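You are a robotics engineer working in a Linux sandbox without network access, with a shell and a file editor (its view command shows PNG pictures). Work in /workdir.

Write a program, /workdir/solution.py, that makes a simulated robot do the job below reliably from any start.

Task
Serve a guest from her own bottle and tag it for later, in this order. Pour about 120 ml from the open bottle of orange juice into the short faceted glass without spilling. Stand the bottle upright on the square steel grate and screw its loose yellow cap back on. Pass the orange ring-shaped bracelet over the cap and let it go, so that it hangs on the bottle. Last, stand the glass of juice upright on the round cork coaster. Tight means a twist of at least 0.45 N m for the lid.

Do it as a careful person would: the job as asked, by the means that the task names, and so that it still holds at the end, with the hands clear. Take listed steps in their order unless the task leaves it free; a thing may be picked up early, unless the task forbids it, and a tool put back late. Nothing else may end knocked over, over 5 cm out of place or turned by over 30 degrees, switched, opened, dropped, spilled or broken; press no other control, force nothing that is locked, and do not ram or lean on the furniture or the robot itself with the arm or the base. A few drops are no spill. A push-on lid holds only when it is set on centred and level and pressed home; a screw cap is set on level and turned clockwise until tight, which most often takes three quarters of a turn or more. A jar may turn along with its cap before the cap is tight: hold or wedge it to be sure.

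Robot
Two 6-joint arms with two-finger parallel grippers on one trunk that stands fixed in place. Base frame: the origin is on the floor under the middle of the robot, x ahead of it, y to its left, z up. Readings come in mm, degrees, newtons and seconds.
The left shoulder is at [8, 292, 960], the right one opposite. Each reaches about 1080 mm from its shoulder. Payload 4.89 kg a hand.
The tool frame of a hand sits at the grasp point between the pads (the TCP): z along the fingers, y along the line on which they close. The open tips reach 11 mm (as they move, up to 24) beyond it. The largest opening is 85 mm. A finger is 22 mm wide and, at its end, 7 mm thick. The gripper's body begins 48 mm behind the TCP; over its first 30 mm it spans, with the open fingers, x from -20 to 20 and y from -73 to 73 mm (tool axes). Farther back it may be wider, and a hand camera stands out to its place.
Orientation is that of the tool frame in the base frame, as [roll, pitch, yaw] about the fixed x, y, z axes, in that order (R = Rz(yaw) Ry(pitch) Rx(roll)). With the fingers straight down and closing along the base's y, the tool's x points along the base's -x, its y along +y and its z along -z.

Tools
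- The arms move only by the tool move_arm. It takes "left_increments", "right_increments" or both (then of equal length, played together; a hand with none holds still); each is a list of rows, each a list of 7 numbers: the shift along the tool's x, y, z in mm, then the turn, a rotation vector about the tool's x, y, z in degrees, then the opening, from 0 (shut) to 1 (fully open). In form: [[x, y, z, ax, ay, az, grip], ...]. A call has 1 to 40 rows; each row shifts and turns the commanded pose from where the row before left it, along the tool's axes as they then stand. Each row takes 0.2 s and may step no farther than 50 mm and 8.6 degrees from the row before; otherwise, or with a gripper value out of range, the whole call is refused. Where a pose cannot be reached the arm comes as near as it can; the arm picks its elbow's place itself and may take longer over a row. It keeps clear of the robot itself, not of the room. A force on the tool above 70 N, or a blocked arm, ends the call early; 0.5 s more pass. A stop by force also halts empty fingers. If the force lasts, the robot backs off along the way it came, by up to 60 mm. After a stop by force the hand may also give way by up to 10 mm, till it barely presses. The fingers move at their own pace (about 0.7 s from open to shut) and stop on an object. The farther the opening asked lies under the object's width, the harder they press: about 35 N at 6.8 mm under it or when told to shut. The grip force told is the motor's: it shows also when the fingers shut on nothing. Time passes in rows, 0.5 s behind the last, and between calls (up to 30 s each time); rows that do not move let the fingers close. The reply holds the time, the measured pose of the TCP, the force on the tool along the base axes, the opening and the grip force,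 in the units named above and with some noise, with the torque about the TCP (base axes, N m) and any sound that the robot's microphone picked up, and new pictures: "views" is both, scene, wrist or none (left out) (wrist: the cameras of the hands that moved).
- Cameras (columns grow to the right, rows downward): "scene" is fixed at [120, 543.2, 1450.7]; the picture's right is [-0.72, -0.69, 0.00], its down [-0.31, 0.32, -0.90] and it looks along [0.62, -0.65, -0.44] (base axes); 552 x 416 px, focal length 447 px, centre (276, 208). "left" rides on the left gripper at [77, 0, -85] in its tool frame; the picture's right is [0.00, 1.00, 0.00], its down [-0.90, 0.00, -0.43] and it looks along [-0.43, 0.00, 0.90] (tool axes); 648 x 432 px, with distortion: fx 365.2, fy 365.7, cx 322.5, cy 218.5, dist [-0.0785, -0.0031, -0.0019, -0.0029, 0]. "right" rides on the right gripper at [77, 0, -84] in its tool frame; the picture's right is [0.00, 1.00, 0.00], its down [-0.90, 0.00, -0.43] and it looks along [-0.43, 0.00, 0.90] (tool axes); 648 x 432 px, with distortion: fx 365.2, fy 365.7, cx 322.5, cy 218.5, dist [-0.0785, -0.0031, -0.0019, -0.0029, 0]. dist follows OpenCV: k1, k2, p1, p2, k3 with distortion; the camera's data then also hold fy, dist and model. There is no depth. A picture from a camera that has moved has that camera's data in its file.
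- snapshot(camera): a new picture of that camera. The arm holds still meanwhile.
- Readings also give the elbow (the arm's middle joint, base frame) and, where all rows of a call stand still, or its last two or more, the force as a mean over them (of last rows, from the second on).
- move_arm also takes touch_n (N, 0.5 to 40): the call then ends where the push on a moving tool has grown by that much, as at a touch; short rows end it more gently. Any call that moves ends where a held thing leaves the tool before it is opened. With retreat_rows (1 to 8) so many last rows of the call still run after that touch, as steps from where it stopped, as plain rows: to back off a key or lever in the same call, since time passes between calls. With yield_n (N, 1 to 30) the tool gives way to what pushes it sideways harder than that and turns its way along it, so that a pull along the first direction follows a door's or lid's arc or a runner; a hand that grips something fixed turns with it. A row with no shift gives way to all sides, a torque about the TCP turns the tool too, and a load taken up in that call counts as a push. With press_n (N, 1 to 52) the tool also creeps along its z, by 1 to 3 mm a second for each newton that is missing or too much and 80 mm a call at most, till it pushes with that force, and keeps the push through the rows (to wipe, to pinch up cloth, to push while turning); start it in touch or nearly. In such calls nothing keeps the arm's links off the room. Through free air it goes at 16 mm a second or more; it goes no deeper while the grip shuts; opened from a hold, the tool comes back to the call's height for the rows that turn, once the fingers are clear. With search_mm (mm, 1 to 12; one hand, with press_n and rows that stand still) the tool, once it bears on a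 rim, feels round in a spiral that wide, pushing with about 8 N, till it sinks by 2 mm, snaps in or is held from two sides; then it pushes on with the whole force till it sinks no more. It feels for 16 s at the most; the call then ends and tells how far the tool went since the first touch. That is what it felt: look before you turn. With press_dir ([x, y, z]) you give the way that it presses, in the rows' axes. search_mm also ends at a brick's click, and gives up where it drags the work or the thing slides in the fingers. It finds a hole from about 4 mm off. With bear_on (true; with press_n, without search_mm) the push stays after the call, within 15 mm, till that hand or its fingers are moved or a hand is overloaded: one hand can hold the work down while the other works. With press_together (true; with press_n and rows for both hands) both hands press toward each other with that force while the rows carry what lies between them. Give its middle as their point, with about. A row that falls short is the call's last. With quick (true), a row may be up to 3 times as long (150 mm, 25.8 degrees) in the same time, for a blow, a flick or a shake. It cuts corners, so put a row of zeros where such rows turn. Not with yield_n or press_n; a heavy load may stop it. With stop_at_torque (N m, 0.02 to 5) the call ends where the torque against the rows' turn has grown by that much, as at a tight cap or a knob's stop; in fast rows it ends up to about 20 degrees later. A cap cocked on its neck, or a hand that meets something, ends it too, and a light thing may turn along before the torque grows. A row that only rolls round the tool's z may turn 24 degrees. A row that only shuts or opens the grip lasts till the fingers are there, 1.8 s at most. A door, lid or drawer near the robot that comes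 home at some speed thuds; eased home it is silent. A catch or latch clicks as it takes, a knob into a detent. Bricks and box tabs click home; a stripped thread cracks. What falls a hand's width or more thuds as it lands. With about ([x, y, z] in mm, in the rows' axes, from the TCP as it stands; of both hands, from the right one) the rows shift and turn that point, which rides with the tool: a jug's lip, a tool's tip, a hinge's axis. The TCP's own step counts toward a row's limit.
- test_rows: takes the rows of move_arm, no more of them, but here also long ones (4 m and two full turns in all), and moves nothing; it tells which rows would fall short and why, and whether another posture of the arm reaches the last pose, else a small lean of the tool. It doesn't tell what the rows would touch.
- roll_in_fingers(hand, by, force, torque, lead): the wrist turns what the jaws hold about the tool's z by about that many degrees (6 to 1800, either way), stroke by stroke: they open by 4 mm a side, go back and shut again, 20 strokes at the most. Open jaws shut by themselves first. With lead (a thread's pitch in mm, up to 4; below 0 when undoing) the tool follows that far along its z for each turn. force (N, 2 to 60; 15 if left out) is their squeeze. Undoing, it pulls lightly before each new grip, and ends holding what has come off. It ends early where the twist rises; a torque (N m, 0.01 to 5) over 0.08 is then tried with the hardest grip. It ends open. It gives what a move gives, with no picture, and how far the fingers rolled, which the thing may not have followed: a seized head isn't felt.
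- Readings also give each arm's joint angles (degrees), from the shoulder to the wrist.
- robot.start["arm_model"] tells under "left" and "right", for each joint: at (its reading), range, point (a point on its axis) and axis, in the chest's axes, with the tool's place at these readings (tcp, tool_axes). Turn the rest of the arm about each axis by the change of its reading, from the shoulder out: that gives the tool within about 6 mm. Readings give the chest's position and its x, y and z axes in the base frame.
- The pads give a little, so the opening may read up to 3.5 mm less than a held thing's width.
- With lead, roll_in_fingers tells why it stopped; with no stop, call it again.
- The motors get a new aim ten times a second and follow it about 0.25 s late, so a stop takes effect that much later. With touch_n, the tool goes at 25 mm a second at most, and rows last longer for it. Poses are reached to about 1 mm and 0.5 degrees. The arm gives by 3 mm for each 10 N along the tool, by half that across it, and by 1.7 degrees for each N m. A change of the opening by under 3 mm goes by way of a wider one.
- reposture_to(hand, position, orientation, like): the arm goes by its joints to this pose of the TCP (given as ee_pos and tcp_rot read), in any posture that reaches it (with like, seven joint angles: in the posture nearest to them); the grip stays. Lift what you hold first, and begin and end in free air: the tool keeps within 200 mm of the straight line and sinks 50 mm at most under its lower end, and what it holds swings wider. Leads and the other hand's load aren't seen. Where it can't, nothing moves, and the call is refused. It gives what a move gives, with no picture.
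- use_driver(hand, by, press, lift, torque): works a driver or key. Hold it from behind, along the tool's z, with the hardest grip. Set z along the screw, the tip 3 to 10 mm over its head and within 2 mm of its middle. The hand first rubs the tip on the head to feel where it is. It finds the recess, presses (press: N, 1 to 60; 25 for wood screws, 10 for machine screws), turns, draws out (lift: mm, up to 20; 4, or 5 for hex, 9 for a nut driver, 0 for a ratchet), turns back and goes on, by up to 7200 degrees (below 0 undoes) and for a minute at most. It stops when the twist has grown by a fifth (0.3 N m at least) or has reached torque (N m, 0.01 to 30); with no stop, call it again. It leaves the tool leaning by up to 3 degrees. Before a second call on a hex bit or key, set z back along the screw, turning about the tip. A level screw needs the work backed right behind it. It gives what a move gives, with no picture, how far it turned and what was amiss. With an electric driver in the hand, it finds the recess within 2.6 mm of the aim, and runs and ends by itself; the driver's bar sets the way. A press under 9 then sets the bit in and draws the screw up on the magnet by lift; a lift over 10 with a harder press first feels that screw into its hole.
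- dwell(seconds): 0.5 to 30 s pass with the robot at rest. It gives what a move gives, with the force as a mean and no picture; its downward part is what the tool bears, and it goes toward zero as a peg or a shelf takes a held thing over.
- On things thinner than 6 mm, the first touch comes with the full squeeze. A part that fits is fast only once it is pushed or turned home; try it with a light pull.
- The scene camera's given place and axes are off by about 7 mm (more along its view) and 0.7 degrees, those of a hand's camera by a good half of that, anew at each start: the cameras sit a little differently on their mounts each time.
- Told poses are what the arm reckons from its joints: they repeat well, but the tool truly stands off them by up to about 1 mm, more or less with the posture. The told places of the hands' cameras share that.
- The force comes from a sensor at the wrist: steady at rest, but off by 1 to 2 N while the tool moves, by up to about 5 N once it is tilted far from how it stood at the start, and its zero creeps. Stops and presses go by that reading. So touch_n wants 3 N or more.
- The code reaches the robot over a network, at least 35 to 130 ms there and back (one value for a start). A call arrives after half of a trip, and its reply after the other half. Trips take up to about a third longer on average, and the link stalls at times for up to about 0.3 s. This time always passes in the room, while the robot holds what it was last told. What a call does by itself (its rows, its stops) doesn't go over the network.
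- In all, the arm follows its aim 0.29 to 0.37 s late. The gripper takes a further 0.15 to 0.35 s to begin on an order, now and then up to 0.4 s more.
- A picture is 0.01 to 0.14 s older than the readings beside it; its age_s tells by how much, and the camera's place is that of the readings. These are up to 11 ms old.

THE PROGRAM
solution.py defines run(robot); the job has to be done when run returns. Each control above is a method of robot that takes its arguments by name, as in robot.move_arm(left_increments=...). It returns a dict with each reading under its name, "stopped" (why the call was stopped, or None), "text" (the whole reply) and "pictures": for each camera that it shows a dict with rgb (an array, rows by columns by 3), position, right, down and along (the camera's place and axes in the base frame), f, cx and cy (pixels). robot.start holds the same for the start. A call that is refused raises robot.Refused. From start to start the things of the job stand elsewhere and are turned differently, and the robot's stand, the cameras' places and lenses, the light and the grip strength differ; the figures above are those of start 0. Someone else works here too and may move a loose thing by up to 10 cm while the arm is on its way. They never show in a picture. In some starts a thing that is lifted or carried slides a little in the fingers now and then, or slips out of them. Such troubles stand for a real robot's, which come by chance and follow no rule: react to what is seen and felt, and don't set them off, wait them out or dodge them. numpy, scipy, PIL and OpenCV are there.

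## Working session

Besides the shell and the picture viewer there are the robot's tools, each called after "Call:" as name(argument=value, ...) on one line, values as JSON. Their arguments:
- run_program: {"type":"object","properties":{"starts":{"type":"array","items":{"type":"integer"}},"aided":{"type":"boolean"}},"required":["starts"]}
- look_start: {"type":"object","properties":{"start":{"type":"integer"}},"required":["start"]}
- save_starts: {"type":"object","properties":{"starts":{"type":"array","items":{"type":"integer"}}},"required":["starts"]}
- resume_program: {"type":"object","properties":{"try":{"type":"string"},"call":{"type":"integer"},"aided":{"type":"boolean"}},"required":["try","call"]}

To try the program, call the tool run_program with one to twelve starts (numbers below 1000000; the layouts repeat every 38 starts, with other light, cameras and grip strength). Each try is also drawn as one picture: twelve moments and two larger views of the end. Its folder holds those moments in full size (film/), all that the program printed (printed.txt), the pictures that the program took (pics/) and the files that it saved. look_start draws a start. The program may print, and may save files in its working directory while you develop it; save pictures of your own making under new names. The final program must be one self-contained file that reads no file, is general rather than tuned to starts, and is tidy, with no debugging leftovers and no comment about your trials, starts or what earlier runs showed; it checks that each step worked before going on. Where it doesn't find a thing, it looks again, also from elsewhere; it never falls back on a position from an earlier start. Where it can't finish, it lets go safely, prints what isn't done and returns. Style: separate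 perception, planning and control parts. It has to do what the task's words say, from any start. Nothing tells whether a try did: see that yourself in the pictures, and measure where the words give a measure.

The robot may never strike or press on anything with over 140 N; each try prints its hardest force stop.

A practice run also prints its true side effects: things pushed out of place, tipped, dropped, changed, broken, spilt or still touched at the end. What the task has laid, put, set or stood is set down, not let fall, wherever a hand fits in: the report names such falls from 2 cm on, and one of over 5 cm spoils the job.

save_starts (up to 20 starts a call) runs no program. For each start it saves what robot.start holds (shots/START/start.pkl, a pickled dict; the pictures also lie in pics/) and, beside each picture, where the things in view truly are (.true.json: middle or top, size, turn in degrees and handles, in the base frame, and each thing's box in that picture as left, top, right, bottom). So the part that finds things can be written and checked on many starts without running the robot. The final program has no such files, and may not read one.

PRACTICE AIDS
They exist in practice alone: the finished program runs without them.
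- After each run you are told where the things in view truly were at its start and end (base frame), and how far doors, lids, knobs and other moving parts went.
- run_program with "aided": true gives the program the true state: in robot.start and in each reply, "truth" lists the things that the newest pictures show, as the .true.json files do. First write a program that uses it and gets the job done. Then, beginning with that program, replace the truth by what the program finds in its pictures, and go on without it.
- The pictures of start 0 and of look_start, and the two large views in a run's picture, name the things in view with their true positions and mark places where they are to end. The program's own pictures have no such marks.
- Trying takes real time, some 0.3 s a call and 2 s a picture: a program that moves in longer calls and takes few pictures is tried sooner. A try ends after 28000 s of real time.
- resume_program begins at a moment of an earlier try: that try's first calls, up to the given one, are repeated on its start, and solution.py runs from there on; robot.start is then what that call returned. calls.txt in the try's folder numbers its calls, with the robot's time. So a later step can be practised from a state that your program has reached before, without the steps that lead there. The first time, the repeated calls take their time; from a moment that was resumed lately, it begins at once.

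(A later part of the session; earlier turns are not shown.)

View /workdir/dev/z.png

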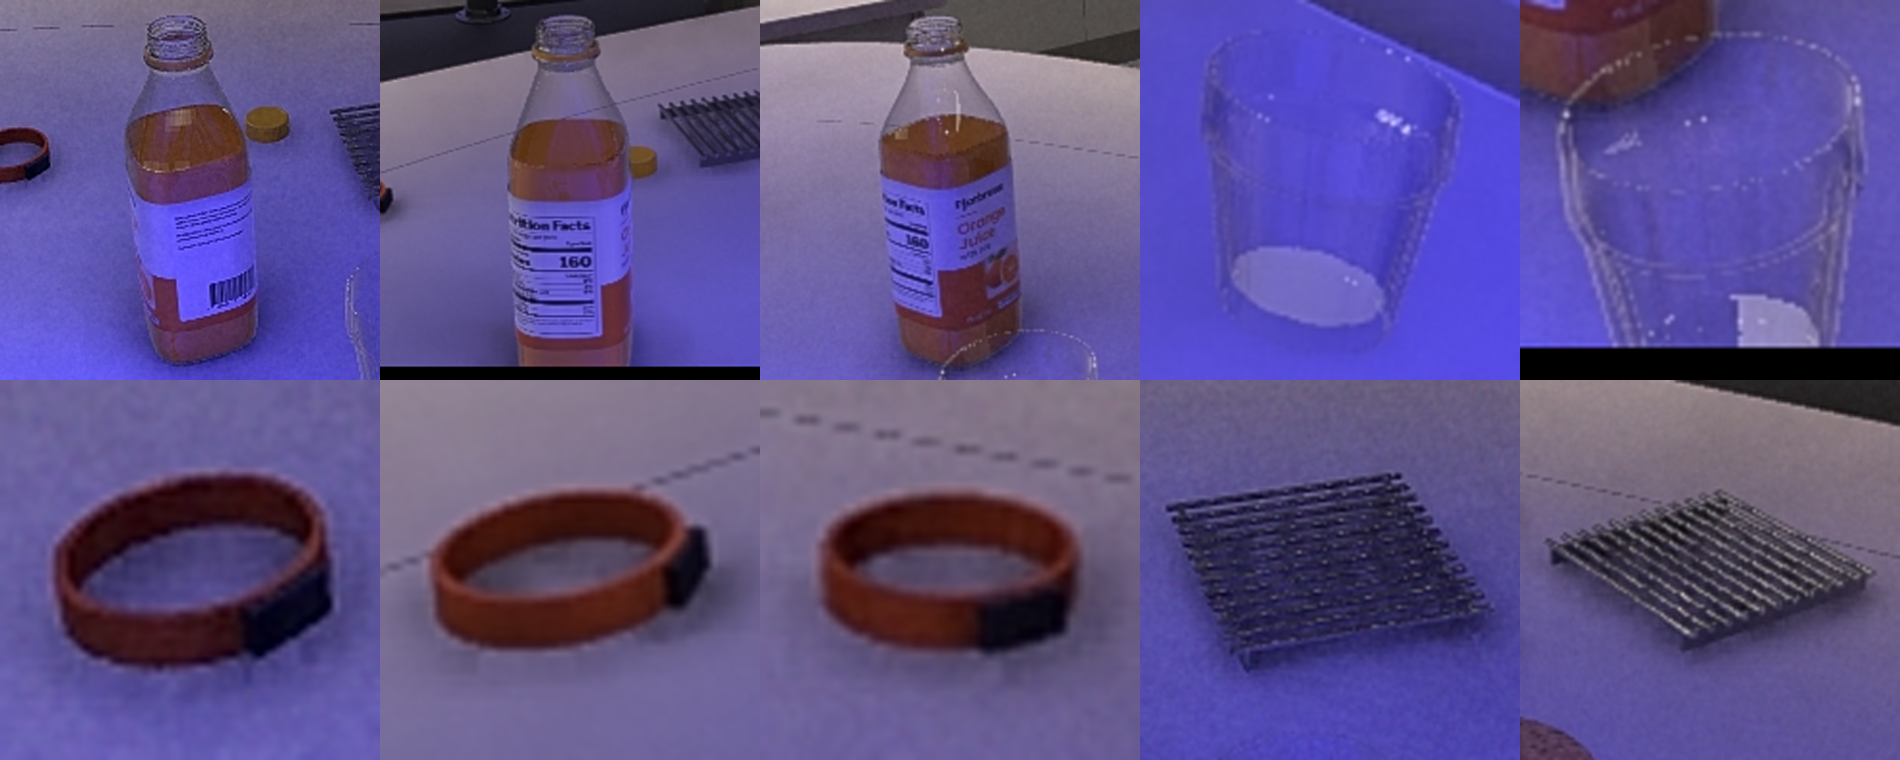

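View /workdir/dev/s2.png

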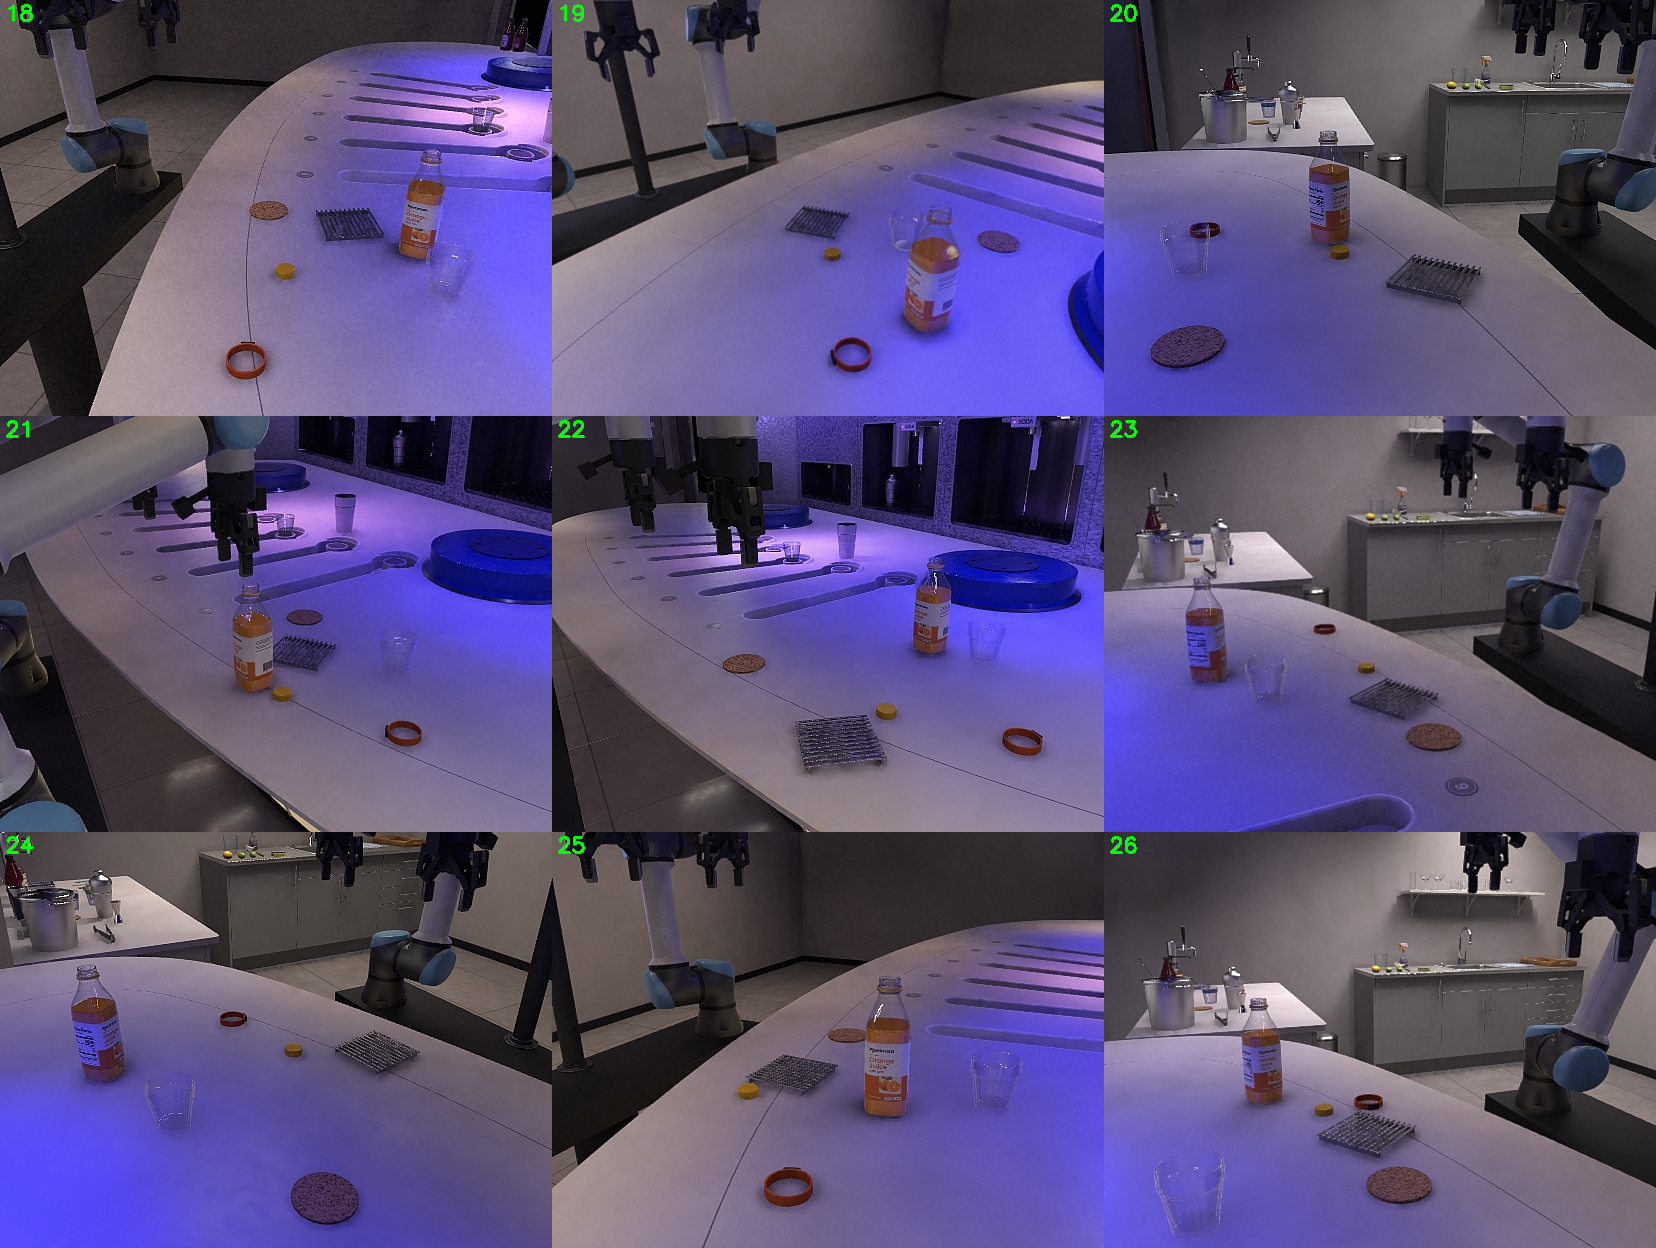

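```bash
cd /workdir; cat > dev/kin0.py <<'E'
import math
import numpy as np
import cv2
from scipy.spatial.transform import Rotation

UP = np.array([0.0, 0.0, 1.0])

def unit(v):
    v = np.asarray(v, float)
    return v / np.linalg.norm(v)

def turn(axis, degrees):
    return cv2.Rodrigues(unit(axis) * math.radians(degrees))[0]

def pose(position, axes):
    T = np.eye(4); T[:3, :3] = axes; T[:3, 3] = position
    return T

def cross(a, b):
    return np.array([a[1]*b[2]-a[2]*b[1], a[2]*b[0]-a[0]*b[2], a[0]*b[1]-a[1]*b[0]])

def signed_angle(a, b, axis):
    return math.degrees(math.atan2(cross(a, b) @ axis, a @ b - (a @ axis) * (b @ axis)))

def tool_axes(heading, dip, camera_up):
    """heading: deg azimuth of fingers; dip: deg below horizontal"""
    h, d = math.radians(heading), math.radians(dip)
    z = np.array([math.cos(h)*math.cos(d), math.sin(h)*math.cos(d), -math.sin(d)])
    y = np.array([-math.sin(h), math.cos(h), 0.0]) * (-1 if camera_up else 1)
    return np.column_stack([cross(y, z), y, z])

class ArmModel:
    def __init__(self, start, side):
        m = start['arm_model'][side]
        keep = [0, 1, 3, 4, 5, 6]
        origin = np.array(start['chest position'], float)
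        self.q0 = np.array(m['at'])[keep]
        self.limits = np.array(m['range'])[keep]
        p = np.array(m['point'])[keep] + origin
        self.a = a = np.array([unit(m['axis'][i]) for i in keep])
        tcp = np.array(m['tcp']) + origin
        self.R0 = np.array(m['tool_axes']).T
        self.base = p[0]
        z = self.R0[:, 2]
        self.hand_length = (tcp - p[4]) @ z
        w = tcp - self.hand_length * z
        self.n0 = n = a[1]
        self.offset = (w - p[0]) @ n
        self.wrist_link = (w - p[4]) @ a[4]
        flat = lambda v: v - (v @ n) * n
        self.u0, self.f0 = flat(p[2] - p[1]), flat(p[3] - p[2])
        self.l1, self.l2 = np.linalg.norm(self.u0), np.linalg.norm(self.f0)
        self.along_n = (p[1:4] - p[0]) @ n
        self.side = np.sign(cross(n, UP) @ (w - p[0]))
        self.w_sign = np.sign(cross(n, z) @ a[4])
    def solve(self, T, flipped):
        z = T[:3, 2]
        w = T[:3, 3] - self.hand_length * z
        d = w - self.base
        r = math.hypot(d[0], d[1])
        if r < abs(self.offset) + 30: return None
        ang = math.atan2(d[1], d[0]) + self.side * math.acos(self.offset / r)
        n = np.array([math.cos(ang), math.sin(ang), 0.0])
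        c = cross(n, z); s = np.linalg.norm(c)
        if s < 1e-3: return None
        a4 = c / s * self.w_sign * (-1 if flipped else 1)
        p4 = w - self.wrist_link * a4
        v = p4 - self.base - self.offset * n
        L = np.linalg.norm(v)
        if L >= self.l1 + self.l2 or L < 100: return None
        e = v / L
        x = (self.l1**2 - self.l2**2 + L*L) / (2*L)
        perp = cross(n, e) * -self.side
        u = x * e + math.sqrt(max(self.l1**2 - x*x, 0)) * perp
        f = v - u
        a = self.a
        d0 = signed_angle(self.n0, n, a[0])
        R = turn(a[0], d0)
        d1 = signed_angle(R @ self.u0, u, R @ a[1]); R = R @ turn(a[1], d1)
        d2 = signed_angle(R @ self.f0, f, R @ a[2]); R = R @ turn(a[2], d2)
        d3 = signed_angle(R @ a[4], a4, R @ a[3]); R = R @ turn(a[3], d3)
        d4 = signed_angle(R @ self.R0[:, 2], z, R @ a[4]); R = R @ turn(a[4], d4)
        d5 = signed_angle(R @ self.R0[:, 0], T[:3, 0], R @ a[5])
        q = self.q0 + [d0, d1, d2, d3, d4, d5]
        mid = self.limits.mean(1)
        q = (q - mid + 180) % 360 - 180 + mid
        return q, dict(elbow=self.base + u + self.along_n[1]*n, w1=self.base + v + self.along_n[2]*n, p4=p4, w=w)
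E
cat > dev/t1.py <<'E'
import sys,pickle,json; sys.path.insert(0,'dev')
from kin0 import *
np.set_printoptions(precision=1,suppress=True,linewidth=200)
def truth(s):
    T={}
    for c in ['scene','left','right']:
        for t in json.load(open(f'/workdir/shots/{s}/pics/000_{c}.true.json'))['things']: T[t['name'].split()[-1]]=t
    return T
d=pickle.load(open('shots/0/start.pkl','rb'))
M={s:ArmModel(d,s) for s in ['left','right']}
for s in M:
    T=pose(d[s+'_ee_pos'],Rotation.from_euler('xyz',d[s+'_tcp_rot'],degrees=True).as_matrix())
    print(M[s].solve(T,False),d[s+'_joint angles'],d[s+'_elbow'])
    print(M[s].solve(pose([700,T[1,3],1000],tool_axes(0,0,True)),True))
for st in range(38):
    t=truth(st); b=t['bottle']; out=[]
    for s in M:
        for k in range(4):
            h=(b['yaw']+90*k+180)%360-180
            if abs(h)>110: continue
            r=M[s].solve(pose([*b['centre'][:2],1000],tool_axes(h,0,True)),True)
            if r is not None and (r[0]>M[s].limits[:,0]).all() and (r[0]<M[s].limits[:,1]).all(): out.append('%s h%d e%d w2 %d'%(s[0],h,r[0][2],r[0][4]))
    g=t['glass']; og=[]
    for s in M:
        best=-1
        for h in range(-80,81,5):
            r=M[s].solve(pose([*g['centre'][:2],943],tool_axes(h,5,True)),True)
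            if r is not None: best=max(best,r[0][2])
        og.append(int(best))
    print(st,out,'glass',og)
E
python3 dev/t1.py
```

```text
(array([ 22.1, -12.1,  79.8,  67.7,  90. ,  22.1]), {'elbow': array([ -25.1,  447.1, 1375.6]), 'w1': array([ 310.8,  310.4, 1524.2]), 'p4': array([ 262.9,  192.7, 1524.2]), 'w': array([ 355.5,  155.1, 1524.2])}) [22.1, -12.1, 0.0, 79.8, 67.8, 90.0, 22.1] [-25.2, 447.0, 1376.1]
(array([  17.4,   22.1,  108.2,   40.3, -107.4,   -0. ]), {'elbow': array([ 210.8,  365.6, 1353.7]), 'w1': array([ 495.9,  276.4, 1099.9]), 'p4': array([ 458. ,  155.1, 1099.9]), 'w': array([ 458. ,  155.1, 1000. ])})
(array([ 19.1, -14.8,  80.4,  65.6,  89.9,  19.1]), {'elbow': array([ -45.2, -449.1, 1370.8]), 'w1': array([ 291.9, -332. , 1533.1]), 'p4': array([ 250.3, -212.1, 1533.1]), 'w': array([ 344.7, -179.3, 1533.2])}) [19.2, -14.9, 0.0, 80.4, 65.6, 90.0, 19.2] [-45.0, -449.1, 1371.0]
(array([  14.5,   20.7,  110.4,   41.1, -104.5,   -0. ]), {'elbow': array([ 203.7, -375.7, 1357.6]), 'w1': array([ 489.7, -301.8, 1100. ]), 'p4': array([ 458. , -178.9, 1100. ]), 'w': array([ 458. , -178.9, 1000. ])})
0 ['r h-2 e45 w2 -109'] glass [57, -1]
1 ['r h11 e32 w2 -81'] glass [13, -1]
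2 ['r h-11 e66 w2 -100'] glass [30, 60]
3 ['l h-49 e46 w2 -48', 'r h41 e50 w2 -59'] glass [65, -1]
4 ['r h18 e59 w2 -61'] glass [36, -1]
5 ['r h-17 e65 w2 -103'] glass [28, 49]
6 ['l h-55 e20 w2 -48', 'r h35 e61 w2 -59'] glass [75, -1]
7 [] glass [24, -1]
8 ['l h-73 e18 w2 -26', 'r h17 e72 w2 -85'] glass [59, 20]
9 ['r h38 e10 w2 -48'] glass [73, 64]
10 ['l h-33 e72 w2 -86', 'r h57 e91 w2 -26', 'r h-33 e76 w2 -150'] glass [139, 84]
11 ['l h-60 e47 w2 -35', 'r h30 e61 w2 -75'] glass [79, -1]
12 ['l h-39 e41 w2 -61', 'r h51 e32 w2 -46'] glass [68, -1]
13 ['l h-21 e34 w2 -104', 'r h-21 e81 w2 -126', 'r h69 e65 w2 -7'] glass [76, -1]
14 ['l h-75 e40 w2 -29', 'l h15 e15 w2 -145', 'r h15 e91 w2 -84'] glass [63, -1]
15 ['r h9 e60 w2 -96'] glass [88, 23]
16 ['r h18 e73 w2 -75'] glass [69, 59]
17 ['l h-57 e25 w2 -24', 'l h33 e17 w2 -139'] glass [88, 26]
18 ['l h-13 e51 w2 -90'] glass [-1, 37]
19 ['l h-14 e23 w2 -81'] glass [87, -1]
20 ['l h-45 e66 w2 -72', 'r h-45 e69 w2 -161', 'r h45 e97 w2 -37'] glass [-1, 17]
21 ['l h-80 e107 w2 -18', 'l h10 e97 w2 -149', 'r h10 e116 w2 -118'] glass [56, 84]
22 ['r h10 e35 w2 -96'] glass [-1, 30]
23 [] glass [53, 52]
24 ['r h43 e43 w2 -41'] glass [61, 49]
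25 ['l h18 e49 w2 -142', 'l h-72 e58 w2 -25', 'r h18 e83 w2 -90'] glass [47, 25]
26 ['r h-64 e69 w2 -158', 'r h26 e94 w2 -35'] glass [49, 48]
27 ['r h-11 e24 w2 -116'] glass [74, 43]
28 ['l h-22 e23 w2 -85'] glass [88, 29]
29 ['l h-64 e15 w2 -35', 'r h26 e63 w2 -73'] glass [28, -1]
30 ['r h-37 e51 w2 -130', 'r h53 e35 w2 -15'] glass [37, -1]
31 ['l h-21 e89 w2 -74', 'r h69 e38 w2 -37'] glass [46, -1]
32 ['r h15 e49 w2 -85'] glass [70, 33]
33 ['l h-72 e58 w2 -20', 'l h18 e58 w2 -138', 'r h18 e73 w2 -95'] glass [70, -1]
34 ['r h7 e37 w2 -85'] glass [80, 71]
35 ['l h-79 e40 w2 -23', 'l h11 e36 w2 -139', 'r h11 e89 w2 -92'] glass [65, 43]
36 ['l h-41 e35 w2 -64', 'r h49 e47 w2 -43'] glass [77, 76]
37 ['l h-32 e59 w2 -75', 'r h-32 e19 w2 -151', 'r h58 e55 w2 -35'] glass [34, -1]
```

```bash
cd /workdir; cat > dev/ctl0.py <<'E'
import pickle, time
np.set_printoptions(precision=2,suppress=True,linewidth=200)
LOG=[]
class Rig:
    def __init__(s, robot):
        s.robot=robot; s.last=robot.start; s.truth={}; s.take(robot.start,'start')
        s.M={h:ArmModel(robot.start,h) for h in ('left','right')}
        s.grip={'left':1.0,'right':1.0}
    def take(s,r,tag=''):
        if 'left_ee_pos' in r: s.last=r
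        for t in (r.get('truth') or []) if not isinstance(r.get('truth'),dict) else r['truth']['things']:
            s.truth[t['name'].split()[-1]]=t
        if r.get('pictures'):
            LOG.append(dict(tag=tag,r={k:v for k,v in r.items()},last={k:v for k,v in s.last.items() if k!='pictures'}))
        return r
    def T(s,h):
        return pose(s.last[h+'_ee_pos'],Rotation.from_euler('xyz',s.last[h+'_tcp_rot'],degrees=True).as_matrix())
    def rows(s,h,goals,mm=45,deg=8):
        cur=s.T(h); rows=[]
        for G in goals:
            rv=Rotation.from_matrix(cur[:3,:3].T@G[:3,:3]).as_rotvec(degrees=True)
            d=G[:3,3]-cur[:3,3]
            n=max(1,math.ceil(max(np.linalg.norm(d)/mm,np.linalg.norm(rv)/deg)))
            R=cur[:3,:3]; dR=Rotation.from_rotvec(rv/n,degrees=True).as_matrix()
            for i in range(n):
                rows.append([*map(float,R.T@d/n),*map(float,rv/n),s.grip[h]]); R=R@dR
            cur=G
        return rows
    def go(s,h,*goals,mm=45,deg=8,**kw):
        rows=s.rows(h,goals,mm,deg)
        for i in range(0,len(rows),40):
            r=s.take(s.robot.move_arm(**{h+'_increments':rows[i:i+40]},**kw))
            if r['stopped']: print('stopped',r['stopped']); break
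        T=s.T(h); G=goals[-1]
        e=T[:3,3]-G[:3,3]; ea=Rotation.from_matrix(T[:3,:3]@G[:3,:3].T).as_rotvec(degrees=True)
        if np.linalg.norm(e)>1.0 or np.linalg.norm(ea)>0.5: print('  err',h,e,ea)
        return r
    def hand(s,h,mm,n=1,**kw):
        s.grip[h]=min(1,max(0,mm/85))
        r=s.take(s.robot.move_arm(**{h+'_increments':[[0,0,0,0,0,0,s.grip[h]]]*n},**kw))
        print('hand',h,mm,r[h+'_grip_width'],r[h+'_grasp_force'],r['stopped'])
        return r
    def snap(s,cam,tag=''):
        return s.take(s.robot.snapshot(camera=cam),tag)
    def posture(s,h,T,flipped):
        q=s.M[h].solve(T,flipped)[0]
        like=[float(x) for x in [q[0],q[1],0,*q[2:]]]
        r=s.take(s.robot.reposture_to(hand=h,position=[float(x) for x in T[:3,3]],orientation=[float(x) for x in Rotation.from_matrix(T[:3,:3]).as_euler('xyz',degrees=True)],like=like))
        print('posture',q,r[h+'_joint angles'],r['time'],r['stopped'])
        return r
    def ft(s,h): return np.array(s.last[h+'_ft_force']),np.array(s.last[h+'_torque'])
def save():
    pickle.dump(LOG,open('log.pkl','wb'))
def run(robot):
    try: main(robot)
    finally: save()
E
cat > dev/e1.py <<'E'
def main(robot):
    g=Rig(robot); t=g.truth
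    print(robot.start.get('truth'))
    b=np.array(t['bottle']['centre']); gl=np.array(t['glass']['centre'])
    r=g.snap('scene'); print(r.keys()); print(r['text'])
    # survey
    r=g.go('right',pose([560,-200,1300],tool_axes(0,80,False))); print(r['text']); g.snap('right')
    g.go('left',pose([560,200,1300],tool_axes(0,80,False))); g.snap('left')
    g.go('left',pose([gl[0]-170,gl[1],1080],tool_axes(0,70,False))); g.snap('left')
    g.go('right',pose([700,-346,1000],tool_axes(0,90,False))); g.snap('right')
    g.go('right',pose([500,-300,1200],tool_axes(0,90,False)))
    g.go('left',pose([500,250,1200],tool_axes(0,90,False)))
    g.snap('scene')
    g.posture('right',pose([650,-200,1150],tool_axes(0,0,True)),True)
    g.posture('left',pose([650,250,1150],tool_axes(0,0,True)),True)
    g.snap('scene'); g.snap('left'); g.snap('right')
    h=b*0
    for d,z in [(200,1080),(200,1000),(120,1000),(100,1100)]:
        g.go('right',pose([b[0]-d,b[1],z],tool_axes(-2,0,True))); g.snap('right')
    for d,z in [(150,1000),(80,960),(60,950)]:
        g.go('left',pose([gl[0]-d,gl[1],z],tool_axes(0,5,True))); g.snap('left')
    g.snap('scene')
    for h in ('left','right'):
        for i in range(3):
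            r=g.take(robot.dwell(seconds=2)); print(r['time'],g.ft(h))
    print(r['text'])
E
cat dev/kin0.py dev/ctl0.py dev/e1.py > solution.py
```

```text
(no output)
```

Call:
run_program(starts=[0], aided=true)

```text
start 0: the program ran to its end; ended at 49 s after 38 calls; force stops 0; side effects: none; picture: runs/003_start0/film.png
truly, at the start (base frame, mm): orange juice bottle middle [968.0, -76.0, 1016.0], turned -92.0 degrees; faceted glass middle [988.0, 198.0, 945.0], turned 94.0 degrees; drip tray grate middle [633.0, 40.0, 907.0], turned 84.0 degrees; guest bracelet middle [738.0, -346.0, 907.0], turned -23.0 degrees; coaster middle [839.0, 301.0, 903.0], turned -9.0 degrees
truly, at the end (base frame, mm): orange juice bottle middle [968.0, -76.0, 1016.0], turned -92.0 degrees; faceted glass middle [988.0, 198.0, 945.0], turned 94.0 degrees; drip tray grate middle [633.0, 40.0, 907.0], turned 84.0 degrees; coaster middle [839.0, 301.0, 903.0], turned -9.0 degrees
}]
dict_keys(['stopped', 'text', 'taken', 'truth', 'pictures'])
taken
time: 1.8
left_ee_pos: [355.3, 155.3, 1282.3]
left_tcp_rot: [-180.0, 0.0, 180.0]
left_ft_force: [-0.5, -0.4, 0.8]
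left_torque: [0.05, -0.05, 0.02]
left_grip_width: 85.0
left_grasp_force: 0.1
left_joint angles: [22.1, -12.1, 0.0, 79.8, 67.8, 90.0, 22.1]
left_elbow: [-25.2, 447.0, 1376.1]
right_ee_pos: [560.4, -200.4, 1299.9]
right_tcp_rot: [-179.9, 9.7, -179.9]
right_ft_force: [-0.3, 0.3, 0.5]
right_torque: [-0.04, -0.02, 0.01]
right_grip_width: 85.0
right_grasp_force: 0.0
right_joint angles: [10.3, 3.5, 0.0, 65.9, 78.9, 91.8, 10.1]
right_elbow: [84.9, -408.1, 1383.9]
right joints allow a turn about the tool's z of: [160.0, -180.0]
chest position: [-0.1, -0.0, 960.0]
chest axes: [[1.0, 0.0001, 0.0002], [-0.0001, 1.0, 0.0], [-0.0002, 0.0, 1.0]]
  err left [ 0.6 -0.2  0.8] [-0.28  0.1  -0.1 ]
solution.py:142: UserWarning: Gimbal lock detected. Setting third angle to zero since it is not possible to uniquely determine all angles.
  try: main(robot)
posture [  13.31    2.86  107.21   20.06 -103.31   -0.  ] [13.4, 2.9, 0.0, 107.1, 20.0, -103.5, 0.0] 18.3 None
posture [  5.78  -0.62 110.78  20.16 -95.78  -0.  ] [5.9, -0.6, 0.0, 110.7, 20.1, -95.9, -0.2] 22.8 None
  err right [-1.1  0.4 -0.9] [0.04 0.09 0.  ]
  err right [-0.5 -0.1  0.9] [0.05 0.09 0.1 ]
  err left [-0.3 -1.2 -0.3] [-0.2  -0.4  -0.09]
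35.9 (array([-1.6, -1.4, -0.8]), array([ 0.01, -0.12,  0.24]))
38.5 (array([-1.6, -1.3, -0.9]), array([-0.01, -0.14,  0.24]))
41.1 (array([-2.1, -1.4, -1.5]), array([ 0.01, -0.24,  0.25]))
43.7 (array([0.8, 1.6, 3.9]), array([ 0.02,  0.5 , -0.26]))
46.3 (array([0.7, 1.7, 4.2]), array([ 0.02,  0.53, -0.27]))
48.9 (array([1. , 1.5, 4. ]), array([ 0.02,  0.51, -0.24]))
time: 48.9
left_ee_pos: [928.2, 198.4, 949.8]
left_tcp_rot: [-178.2, -85.0, -1.8]
left_ft_force: [-1.5, -1.3, -0.6]
left_mean force: [-1.5, -1.37, -1.16]
left_torque: [0.02, -0.1, 0.22]
left_grip_width: 85.0
left_grasp_force: 0.0
left_joint angles: [7.8, 47.1, 0.0, 70.0, 22.1, -97.7, 0.5]
left_elbow: [367.1, 371.1, 1249.0]
right_ee_pos: [867.9, -75.7, 1099.3]
right_tcp_rot: [-77.3, -90.0, -104.6]
right_ft_force: [1.0, 1.5, 4.0]
right_mean force: [1.07, 1.6, 4.3]
right_torque: [0.02, 0.51, -0.24]
right_grip_width: 85.0
right_grasp_force: 0.1
right_joint angles: [20.3, 39.6, 0.0, 63.4, 13.0, -112.1, 0.0]
right_elbow: [312.1, -320.0, 1287.2]
chest position: [0.0, -0.0, 960.0]
chest axes: [[1.0, 0.0, 0.0], [0.0, 1.0, 0.0], [0.0, 0.0, 1.0]]
```

```bash
cd /workdir; ls runs/003_start0 runs/003_start0/pics; head -c 1500 runs/003_start0/printed.txt; cat runs/003_start0/calls.txt | head; cat > dev/mont.py <<'E'
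import sys,cv2,numpy as np
out=sys.argv[1]; cols=int(sys.argv[2]); scale=float(sys.argv[3]); ims=[]
for f in sys.argv[4:]:
    im=cv2.imread(f); c=np.zeros((432,648,3),np.uint8)
    if im.shape[0]>432 or im.shape[1]>648:
        k=min(432/im.shape[0],648/im.shape[1]); im=cv2.resize(im,None,fx=k,fy=k,interpolation=cv2.INTER_AREA)
    c[:im.shape[0],:im.shape[1]]=im[:432,:648]
    c=cv2.resize(c,None,fx=scale,fy=scale,interpolation=cv2.INTER_AREA)
    cv2.putText(c,f.split('/')[-1][:-4],(5,15),0,0.5,(0,255,0),1); ims.append(c)
while len(ims)%cols: ims.append(np.zeros_like(ims[0]))
cv2.imwrite(out,np.vstack([np.hstack(ims[i:i+cols]) for i in range(0,len(ims),cols)]))
E
```

```text
runs/003_start0:
calls.txt
film
film.png
log.pkl
pics
printed.txt
solution.py

runs/003_start0/pics:
000_left.json
000_left.png
000_right.json
000_right.png
000_scene.json
000_scene.png
001_scene.json
001_scene.png
003_right.json
003_right.png
005_left.json
005_left.png
008_left.json
008_left.png
010_right.json
010_right.png
014_scene.json
014_scene.png
018_scene.json
018_scene.png
019_left.json
019_left.png
020_right.json
020_right.png
022_right.json
022_right.png
024_right.json
024_right.png
026_right.json
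026_right.png
029_right.json
029_right.png
031_left.json
031_left.png
033_left.json
033_left.png
035_left.json
035_left.png
036_scene.json
036_scene.png
[{'name': 'orange juice bottle', 'centre': [968.0, -76.0, 1016.0], 'size': [74.0, 74.0, 233.0], 'yaw': -92.0, 'tilt': 0, 'foot_top_z': [900.0, 1133.0]}, {'name': 'faceted glass', 'centre': [988.0, 198.0, 945.0], 'size': [84.0, 82.0, 90.0], 'yaw': 94.0, 'tilt': 0, 'foot_top_z': [900.0, 990.0]}, {'name': 'drip tray grate', 'centre': [633.0, 40.0, 907.0], 'size': [136.0, 136.0, 14.0], 'yaw': 84.0, 'tilt': 0, 'foot_top_z': [900.0, 914.0]}, {'name': 'guest bracelet', 'centre': [738.0, -346.0, 907.0], 'size': [64.0, 68.0, 14.0], 'yaw': -23.0, 'tilt': 0, 'foot_top_z': [900.0, 914.0]}, {'name': 'coaster', 'centre': [839.0, 301.0, 903.0], 'size': [100.0, 100.0, 6.0], 'yaw': -9.0, 'tilt': 0, 'foot_top_z': [900.0, 906.0]}]
dict_keys(['stopped', 'text', 'taken', 'truth', 'pictures'])
taken
time: 1.8
left_ee_pos: [355.3, 155.3, 1282.3]
left_tcp_rot: [-180.0, 0.0, 180.0]
left_ft_force: [-0.5, -0.4, 0.8]
left_torque: [0.05, -0.05, 0.02]
left_grip_width: 85.0
left_grasp_force: 0.1
left_joint angles: [22.1, -12.1, 0.0, 79.8, 67.8, 90.0, 22.1]
left_elbow: [-25.2, 447.0, 1376.1]
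right_ee_pos: [560.4, -200.4, 1299.9]
right_tcp_rot: [-179.9, 9.7, -179.9]
right_ft_force: [-0.3, 0.3, 0.5]
right_torque: [-0.04, -0.02, 0.01]
right_grip_width: 85.0
right_grasp_force: 0.0
right_joint angles: [10.3, 3.5, 0.0, 65.9, 78.9, 91.8, 10.1]
right_elbow: [84.9, -408.1, 1383.9]
right joints allow a turn about the tool's z of: [160.0, -180.0]
chest position: [-0.1, -0.0, 960.0]
chest axes: [[1.0, 0.0001, 0.0002], 1 0.1 s snapshot
2 1.8 s move_arm
3 1.9 s snapshot
4 3.6 s move_arm
5 3.8 s snapshot
6 6.0 s move_arm
7 6.2 s snapshot
8 8.9 s move_arm
9 9.0 s snapshot
10 11.2 s move_arm
```

```bash
cd /workdir/runs/003_start0/pics; python3 ../../../dev/mont.py ../../../dev/m.png 3 1 003_right.png 005_left.png 008_left.png 010_right.png 018_scene.png 020_right.png 022_right.png 026_right.png 029_right.png 031_left.png 033_left.png 036_scene.png
```

```text
(no output)
```

View /workdir/dev/m.png

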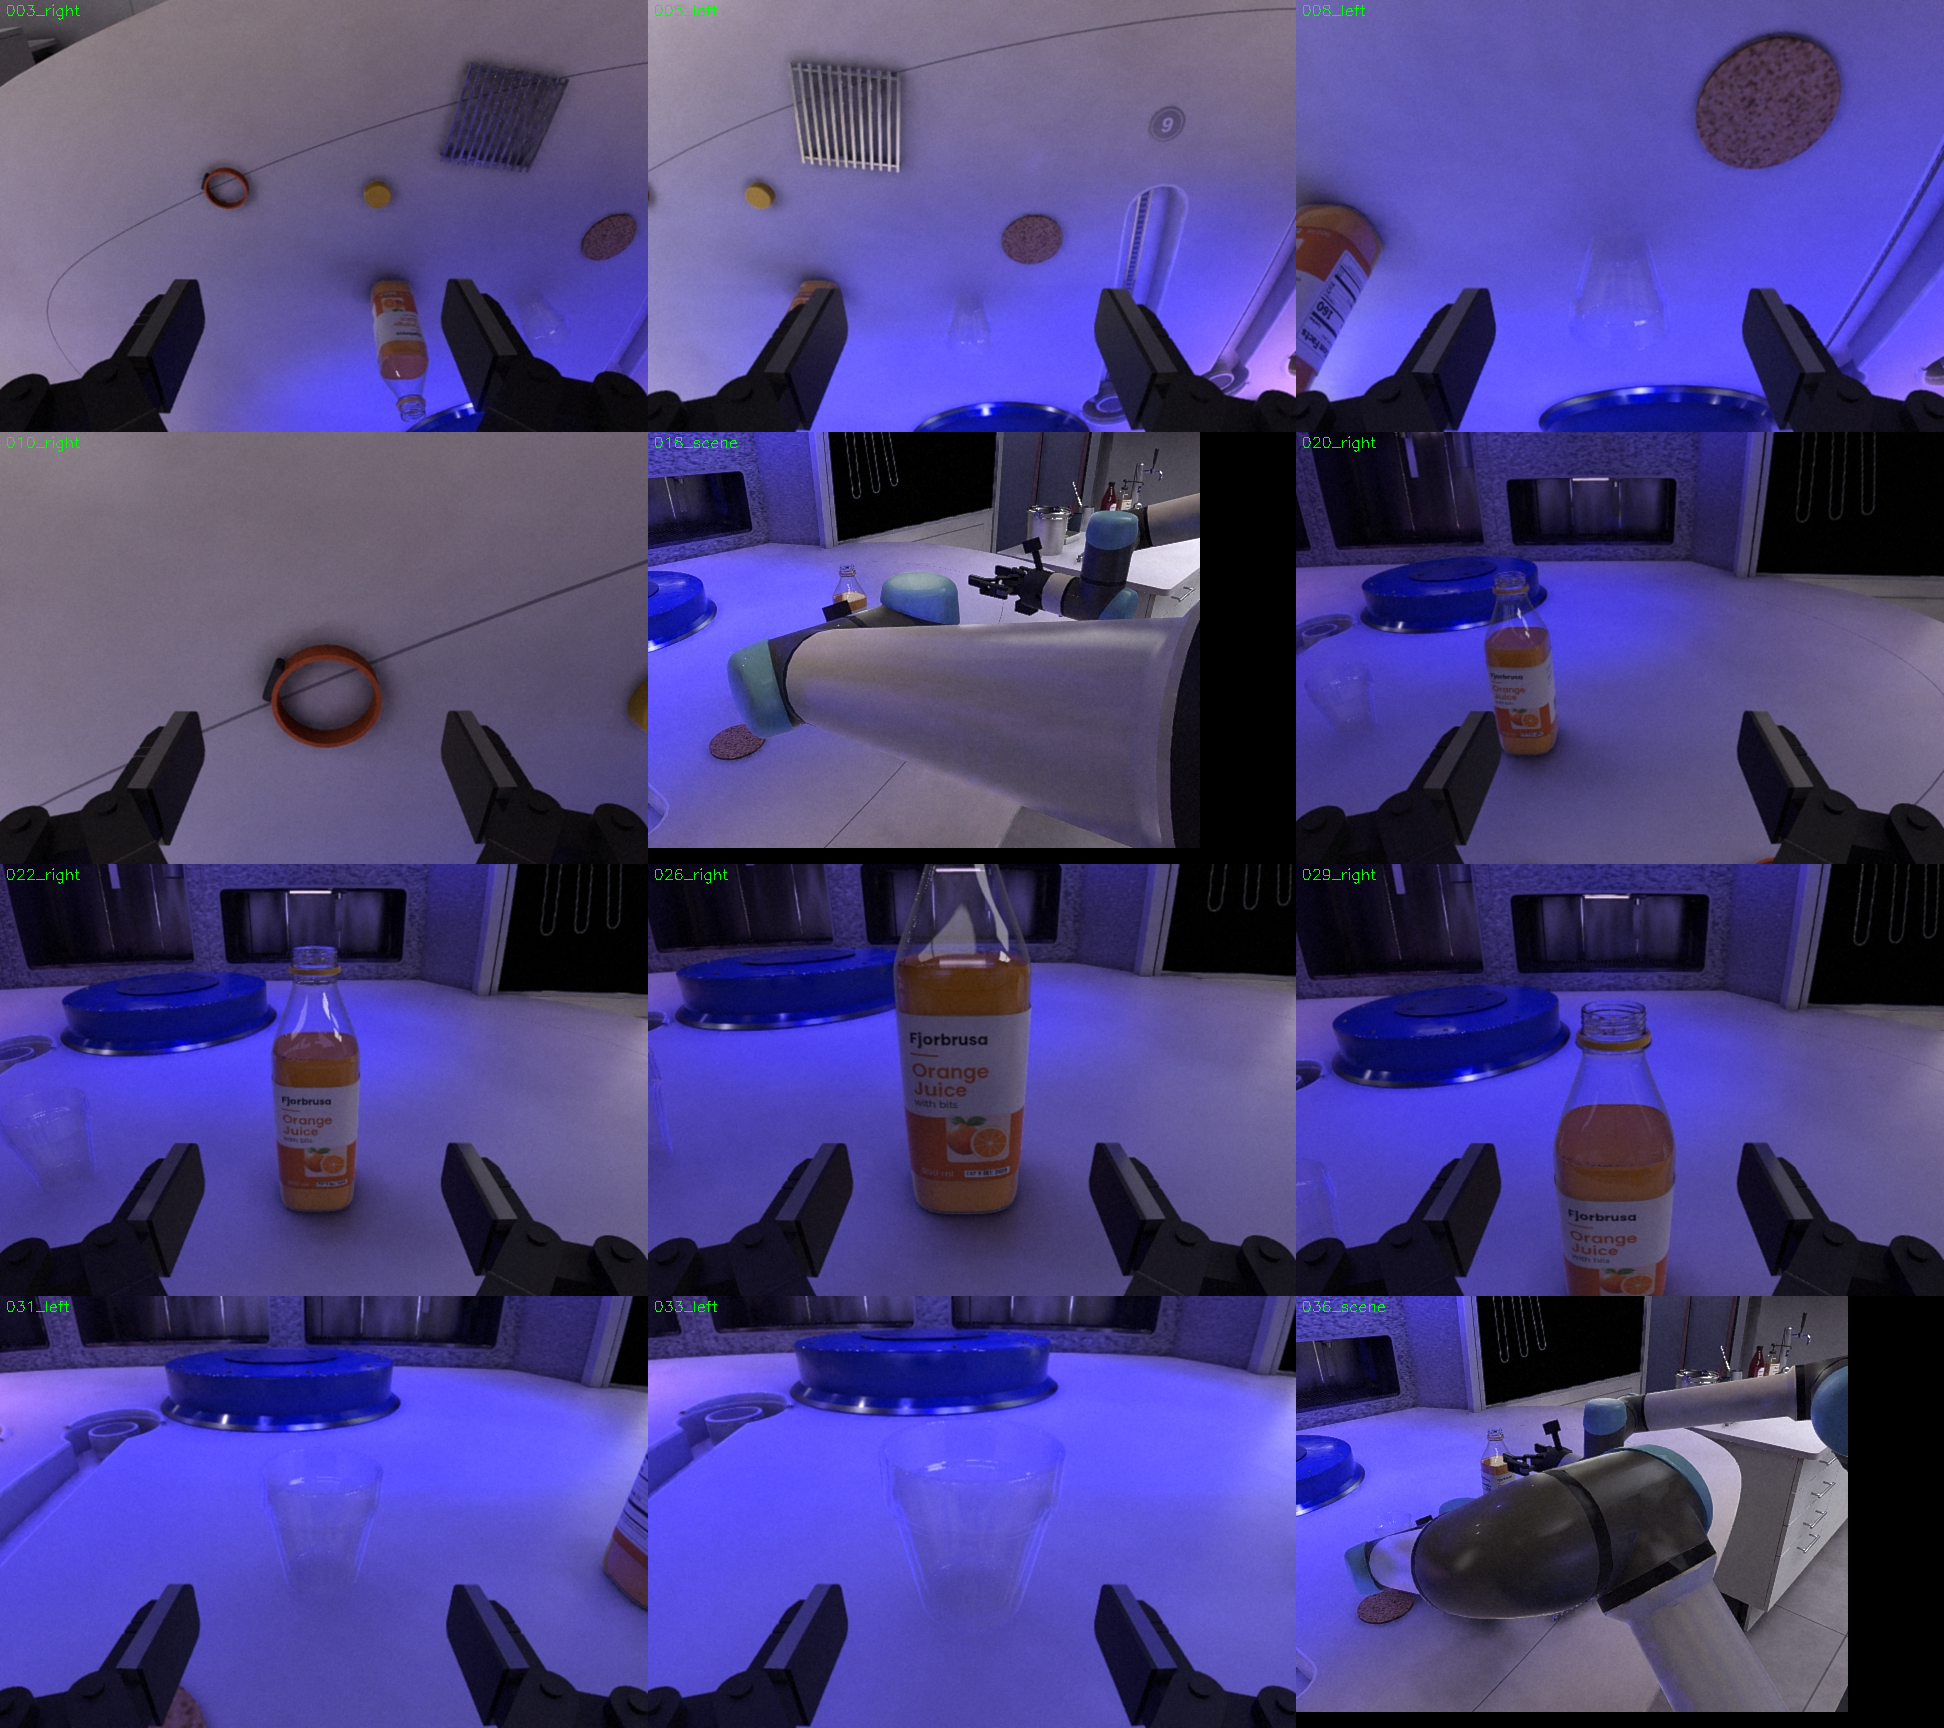

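```bash
cd /workdir; cat > dev/cam0.py <<'E'
class View:
    def __init__(s,p):
        s.rgb=np.asarray(p['rgb']); s.C=np.array(p['position'],float)
        R=np.array([p['right'],p['down'],p['along']],float); u,_,vt=np.linalg.svd(R); s.R=u@vt
        s.f=np.array([p['f'],p.get('fy',p['f'])]); s.c=np.array([p['cx'],p['cy']]); s.k=np.array(p.get('dist',[0]*5),float)
    def project(s,P):
        q=(np.asarray(P,float)-s.C)@s.R.T
        x,y=q[...,0]/q[...,2],q[...,1]/q[...,2]; r2=x*x+y*y; k1,k2,p1,p2,k3=s.k
        g=1+r2*(k1+r2*(k2+r2*k3))
        return np.stack([x*g+2*p1*x*y+p2*(r2+2*x*x),y*g+p1*(r2+2*y*y)+2*p2*x*y],-1)*s.f+s.c
    def sample(s,P,img=None):
        uv=s.project(P).astype(np.float32)
        return cv2.remap(s.rgb if img is None else img,uv[...,0],uv[...,1],cv2.INTER_CUBIC)
E
cat > dev/u.py <<'E'
import sys,pickle,json,glob
exec(open('/workdir/dev/kin0.py').read()); exec(open('/workdir/dev/cam0.py').read())
np.set_printoptions(precision=2,suppress=True,linewidth=200)
def load(run,name):
    p=json.load(open(f'{run}/pics/{name}.json')); p['rgb']=cv2.imread(f'{run}/pics/{name}.png')[:,:,::-1].copy(); return View(p)
def upright(v,xy,z0,z1,half,k=4,img=None):
    d=unit(np.r_[np.array(xy)-v.C[:2],0]); r=cross(d,UP)
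    a,z=np.meshgrid(np.arange(-half,half,1/k),np.arange(z1,z0,-1/k))
    P=np.r_[xy,0]+a[...,None]*r+z[...,None]*UP
    im=v.sample(P,img)
    im=im.copy()
    for zz in range(int(z0),int(z1)):
        if zz%10==0:
            y=int((z1-zz)*k); cv2.line(im,(0,y),(12,y),(255,255,255)); cv2.putText(im,str(zz-900),(14,y+3),0,0.35,(255,255,0))
    for aa in range(-half,half):
        if aa%10==0: x=int((aa+half)*k); cv2.line(im,(x,0),(x,10),(255,255,255)); cv2.line(im,(x,im.shape[0]-10),(x,im.shape[0]),(255,255,255))
    return im
def stretch(im):
    f=im.astype(np.float32); f=f-cv2.GaussianBlur(f,(0,0),8); return np.clip(128+f*9,0,255).astype(np.uint8)
def hcat(ims):
    h=max(i.shape[0] for i in ims); return np.hstack([cv2.copyMakeBorder(i,0,h-i.shape[0],0,4,cv2.BORDER_CONSTANT) for i in ims])
def show(im,name='m'): cv2.imwrite(f'/workdir/dev/{name}.png',np.ascontiguousarray(im[:,:,::-1]))
E
cat > dev/t2.py <<'E'
from u import *
R='/workdir/runs/003_start0'
ims=[upright(load(R,n),[968,-76],880,1150,50) for n in ['024_right','029_right']]
v=load(R,'035_left'); a=upright(v,[988,198],880,1015,60,img=stretch(v.rgb))
v=load(R,'031_left'); b=upright(v,[988,198],880,1015,60,img=stretch(v.rgb))
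show(hcat(ims+[np.vstack([a,b])]))
E
cd dev; python3 t2.py
```

```text
(no output)
```

View /workdir/dev/m.png

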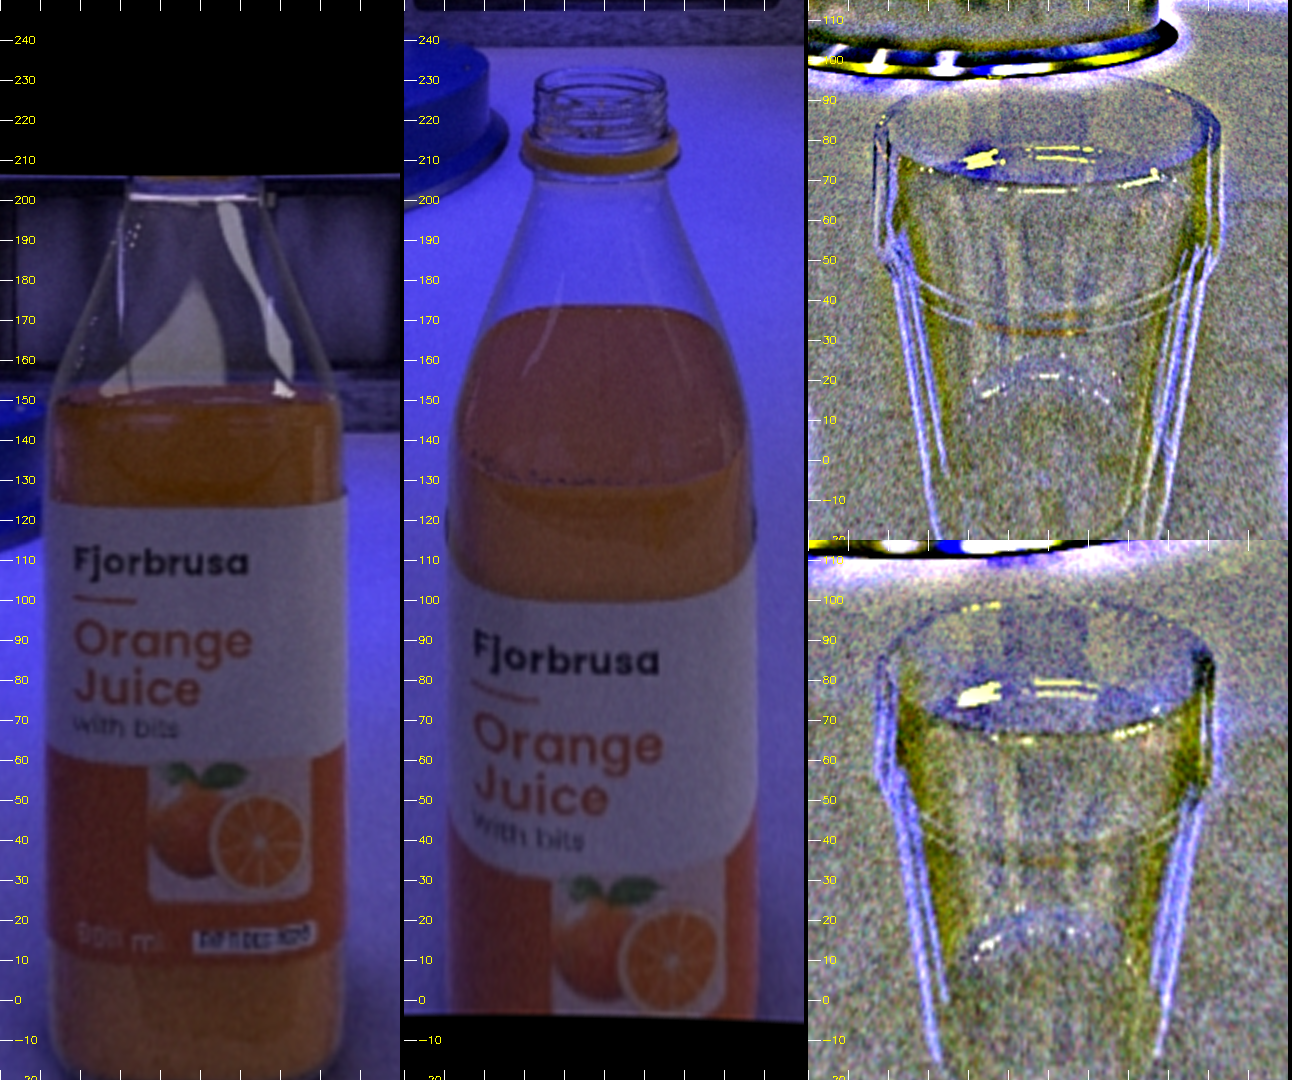

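```bash
cd /workdir; cat > dev/e2.py <<'E'
def weigh(g,h,n=1,sec=2):
    out=[]
    for i in range(n):
        r=g.take(g.robot.dwell(seconds=sec)); out.append(r[h+'_mean force'])
    print('weigh',h,r['time'],np.array(out)[:,2], np.mean(out,0), r[h+'_torque'])
def main(robot):
    g=Rig(robot); t=g.truth
    b=np.array(t['bottle']['centre']); gl=np.array(t['glass']['centre'])
    h=(t['bottle']['yaw']-10+45)%90-45+10
    A=tool_axes(h,0,True); z=A[:,2]
    g.posture('right',pose([650,-330,1150],tool_axes(0,0,True)),True)
    g.posture('left',pose([650,200,1150],tool_axes(-20,0,True)),True)
    AO=tool_axes(-45,0,True)
    g.go('left',pose(np.r_[gl[:2],990]-AO[:,2]*150,AO)); g.snap('left')
    c=np.r_[b[:2],995]
    g.go('right',pose(c-z*120+UP*100,A),pose(c-z*120,A)); g.snap('right')
    weigh(g,'right',4)
    g.go('right',pose(c,A),mm=20); g.snap('right')
    g.hand('right',0); g.snap('right')
    print(g.T('right'))
    g.go('right',pose(c+UP*60,A),mm=10); g.snap('right')
    weigh(g,'right',4)
    # pour
    hp=10; A=tool_axes(hp,0,True); z=A[:,2]; u=cross(UP,z)
    def P(beta,height=1035,back=12):
        R=turn(cross(UP,u),beta)
        lip=np.r_[gl[:2],height]-u*back
        return pose(lip-R@(UP*(230-95)+u*16),R@A)
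    g.go('right',P(0,1190,100),mm=20,deg=4); weigh(g,'right',4)
    g.go('right',P(20,1170,70),P(35,1120,40),P(50,1075,20),mm=15,deg=3); g.snap('left'); g.snap('scene')
    for beta in range(54,83,2):
        g.go('right',P(beta,max(1035,1075-(beta-50)*2.5)),mm=5,deg=0.5)
        print(beta,end=' '); weigh(g,'right',2); r=g.snap('left',str(beta))
        print([ (x['name'],{k:v for k,v in x.items() if k not in('name','size')}) for x in r['truth'] if 'gla' in x['name'] or 'bot' in x['name']])
    g.snap('right'); g.snap('scene')
    g.go('right',P(70,1035),P(50,1075,20),P(35,1120,40),P(20,1170,70),P(0,1190,100),mm=15,deg=3)
    weigh(g,'right',4); g.snap('left'); g.snap('right')
E
cat dev/kin0.py dev/ctl0.py dev/e2.py > solution.py
```

```text
(no output)
```

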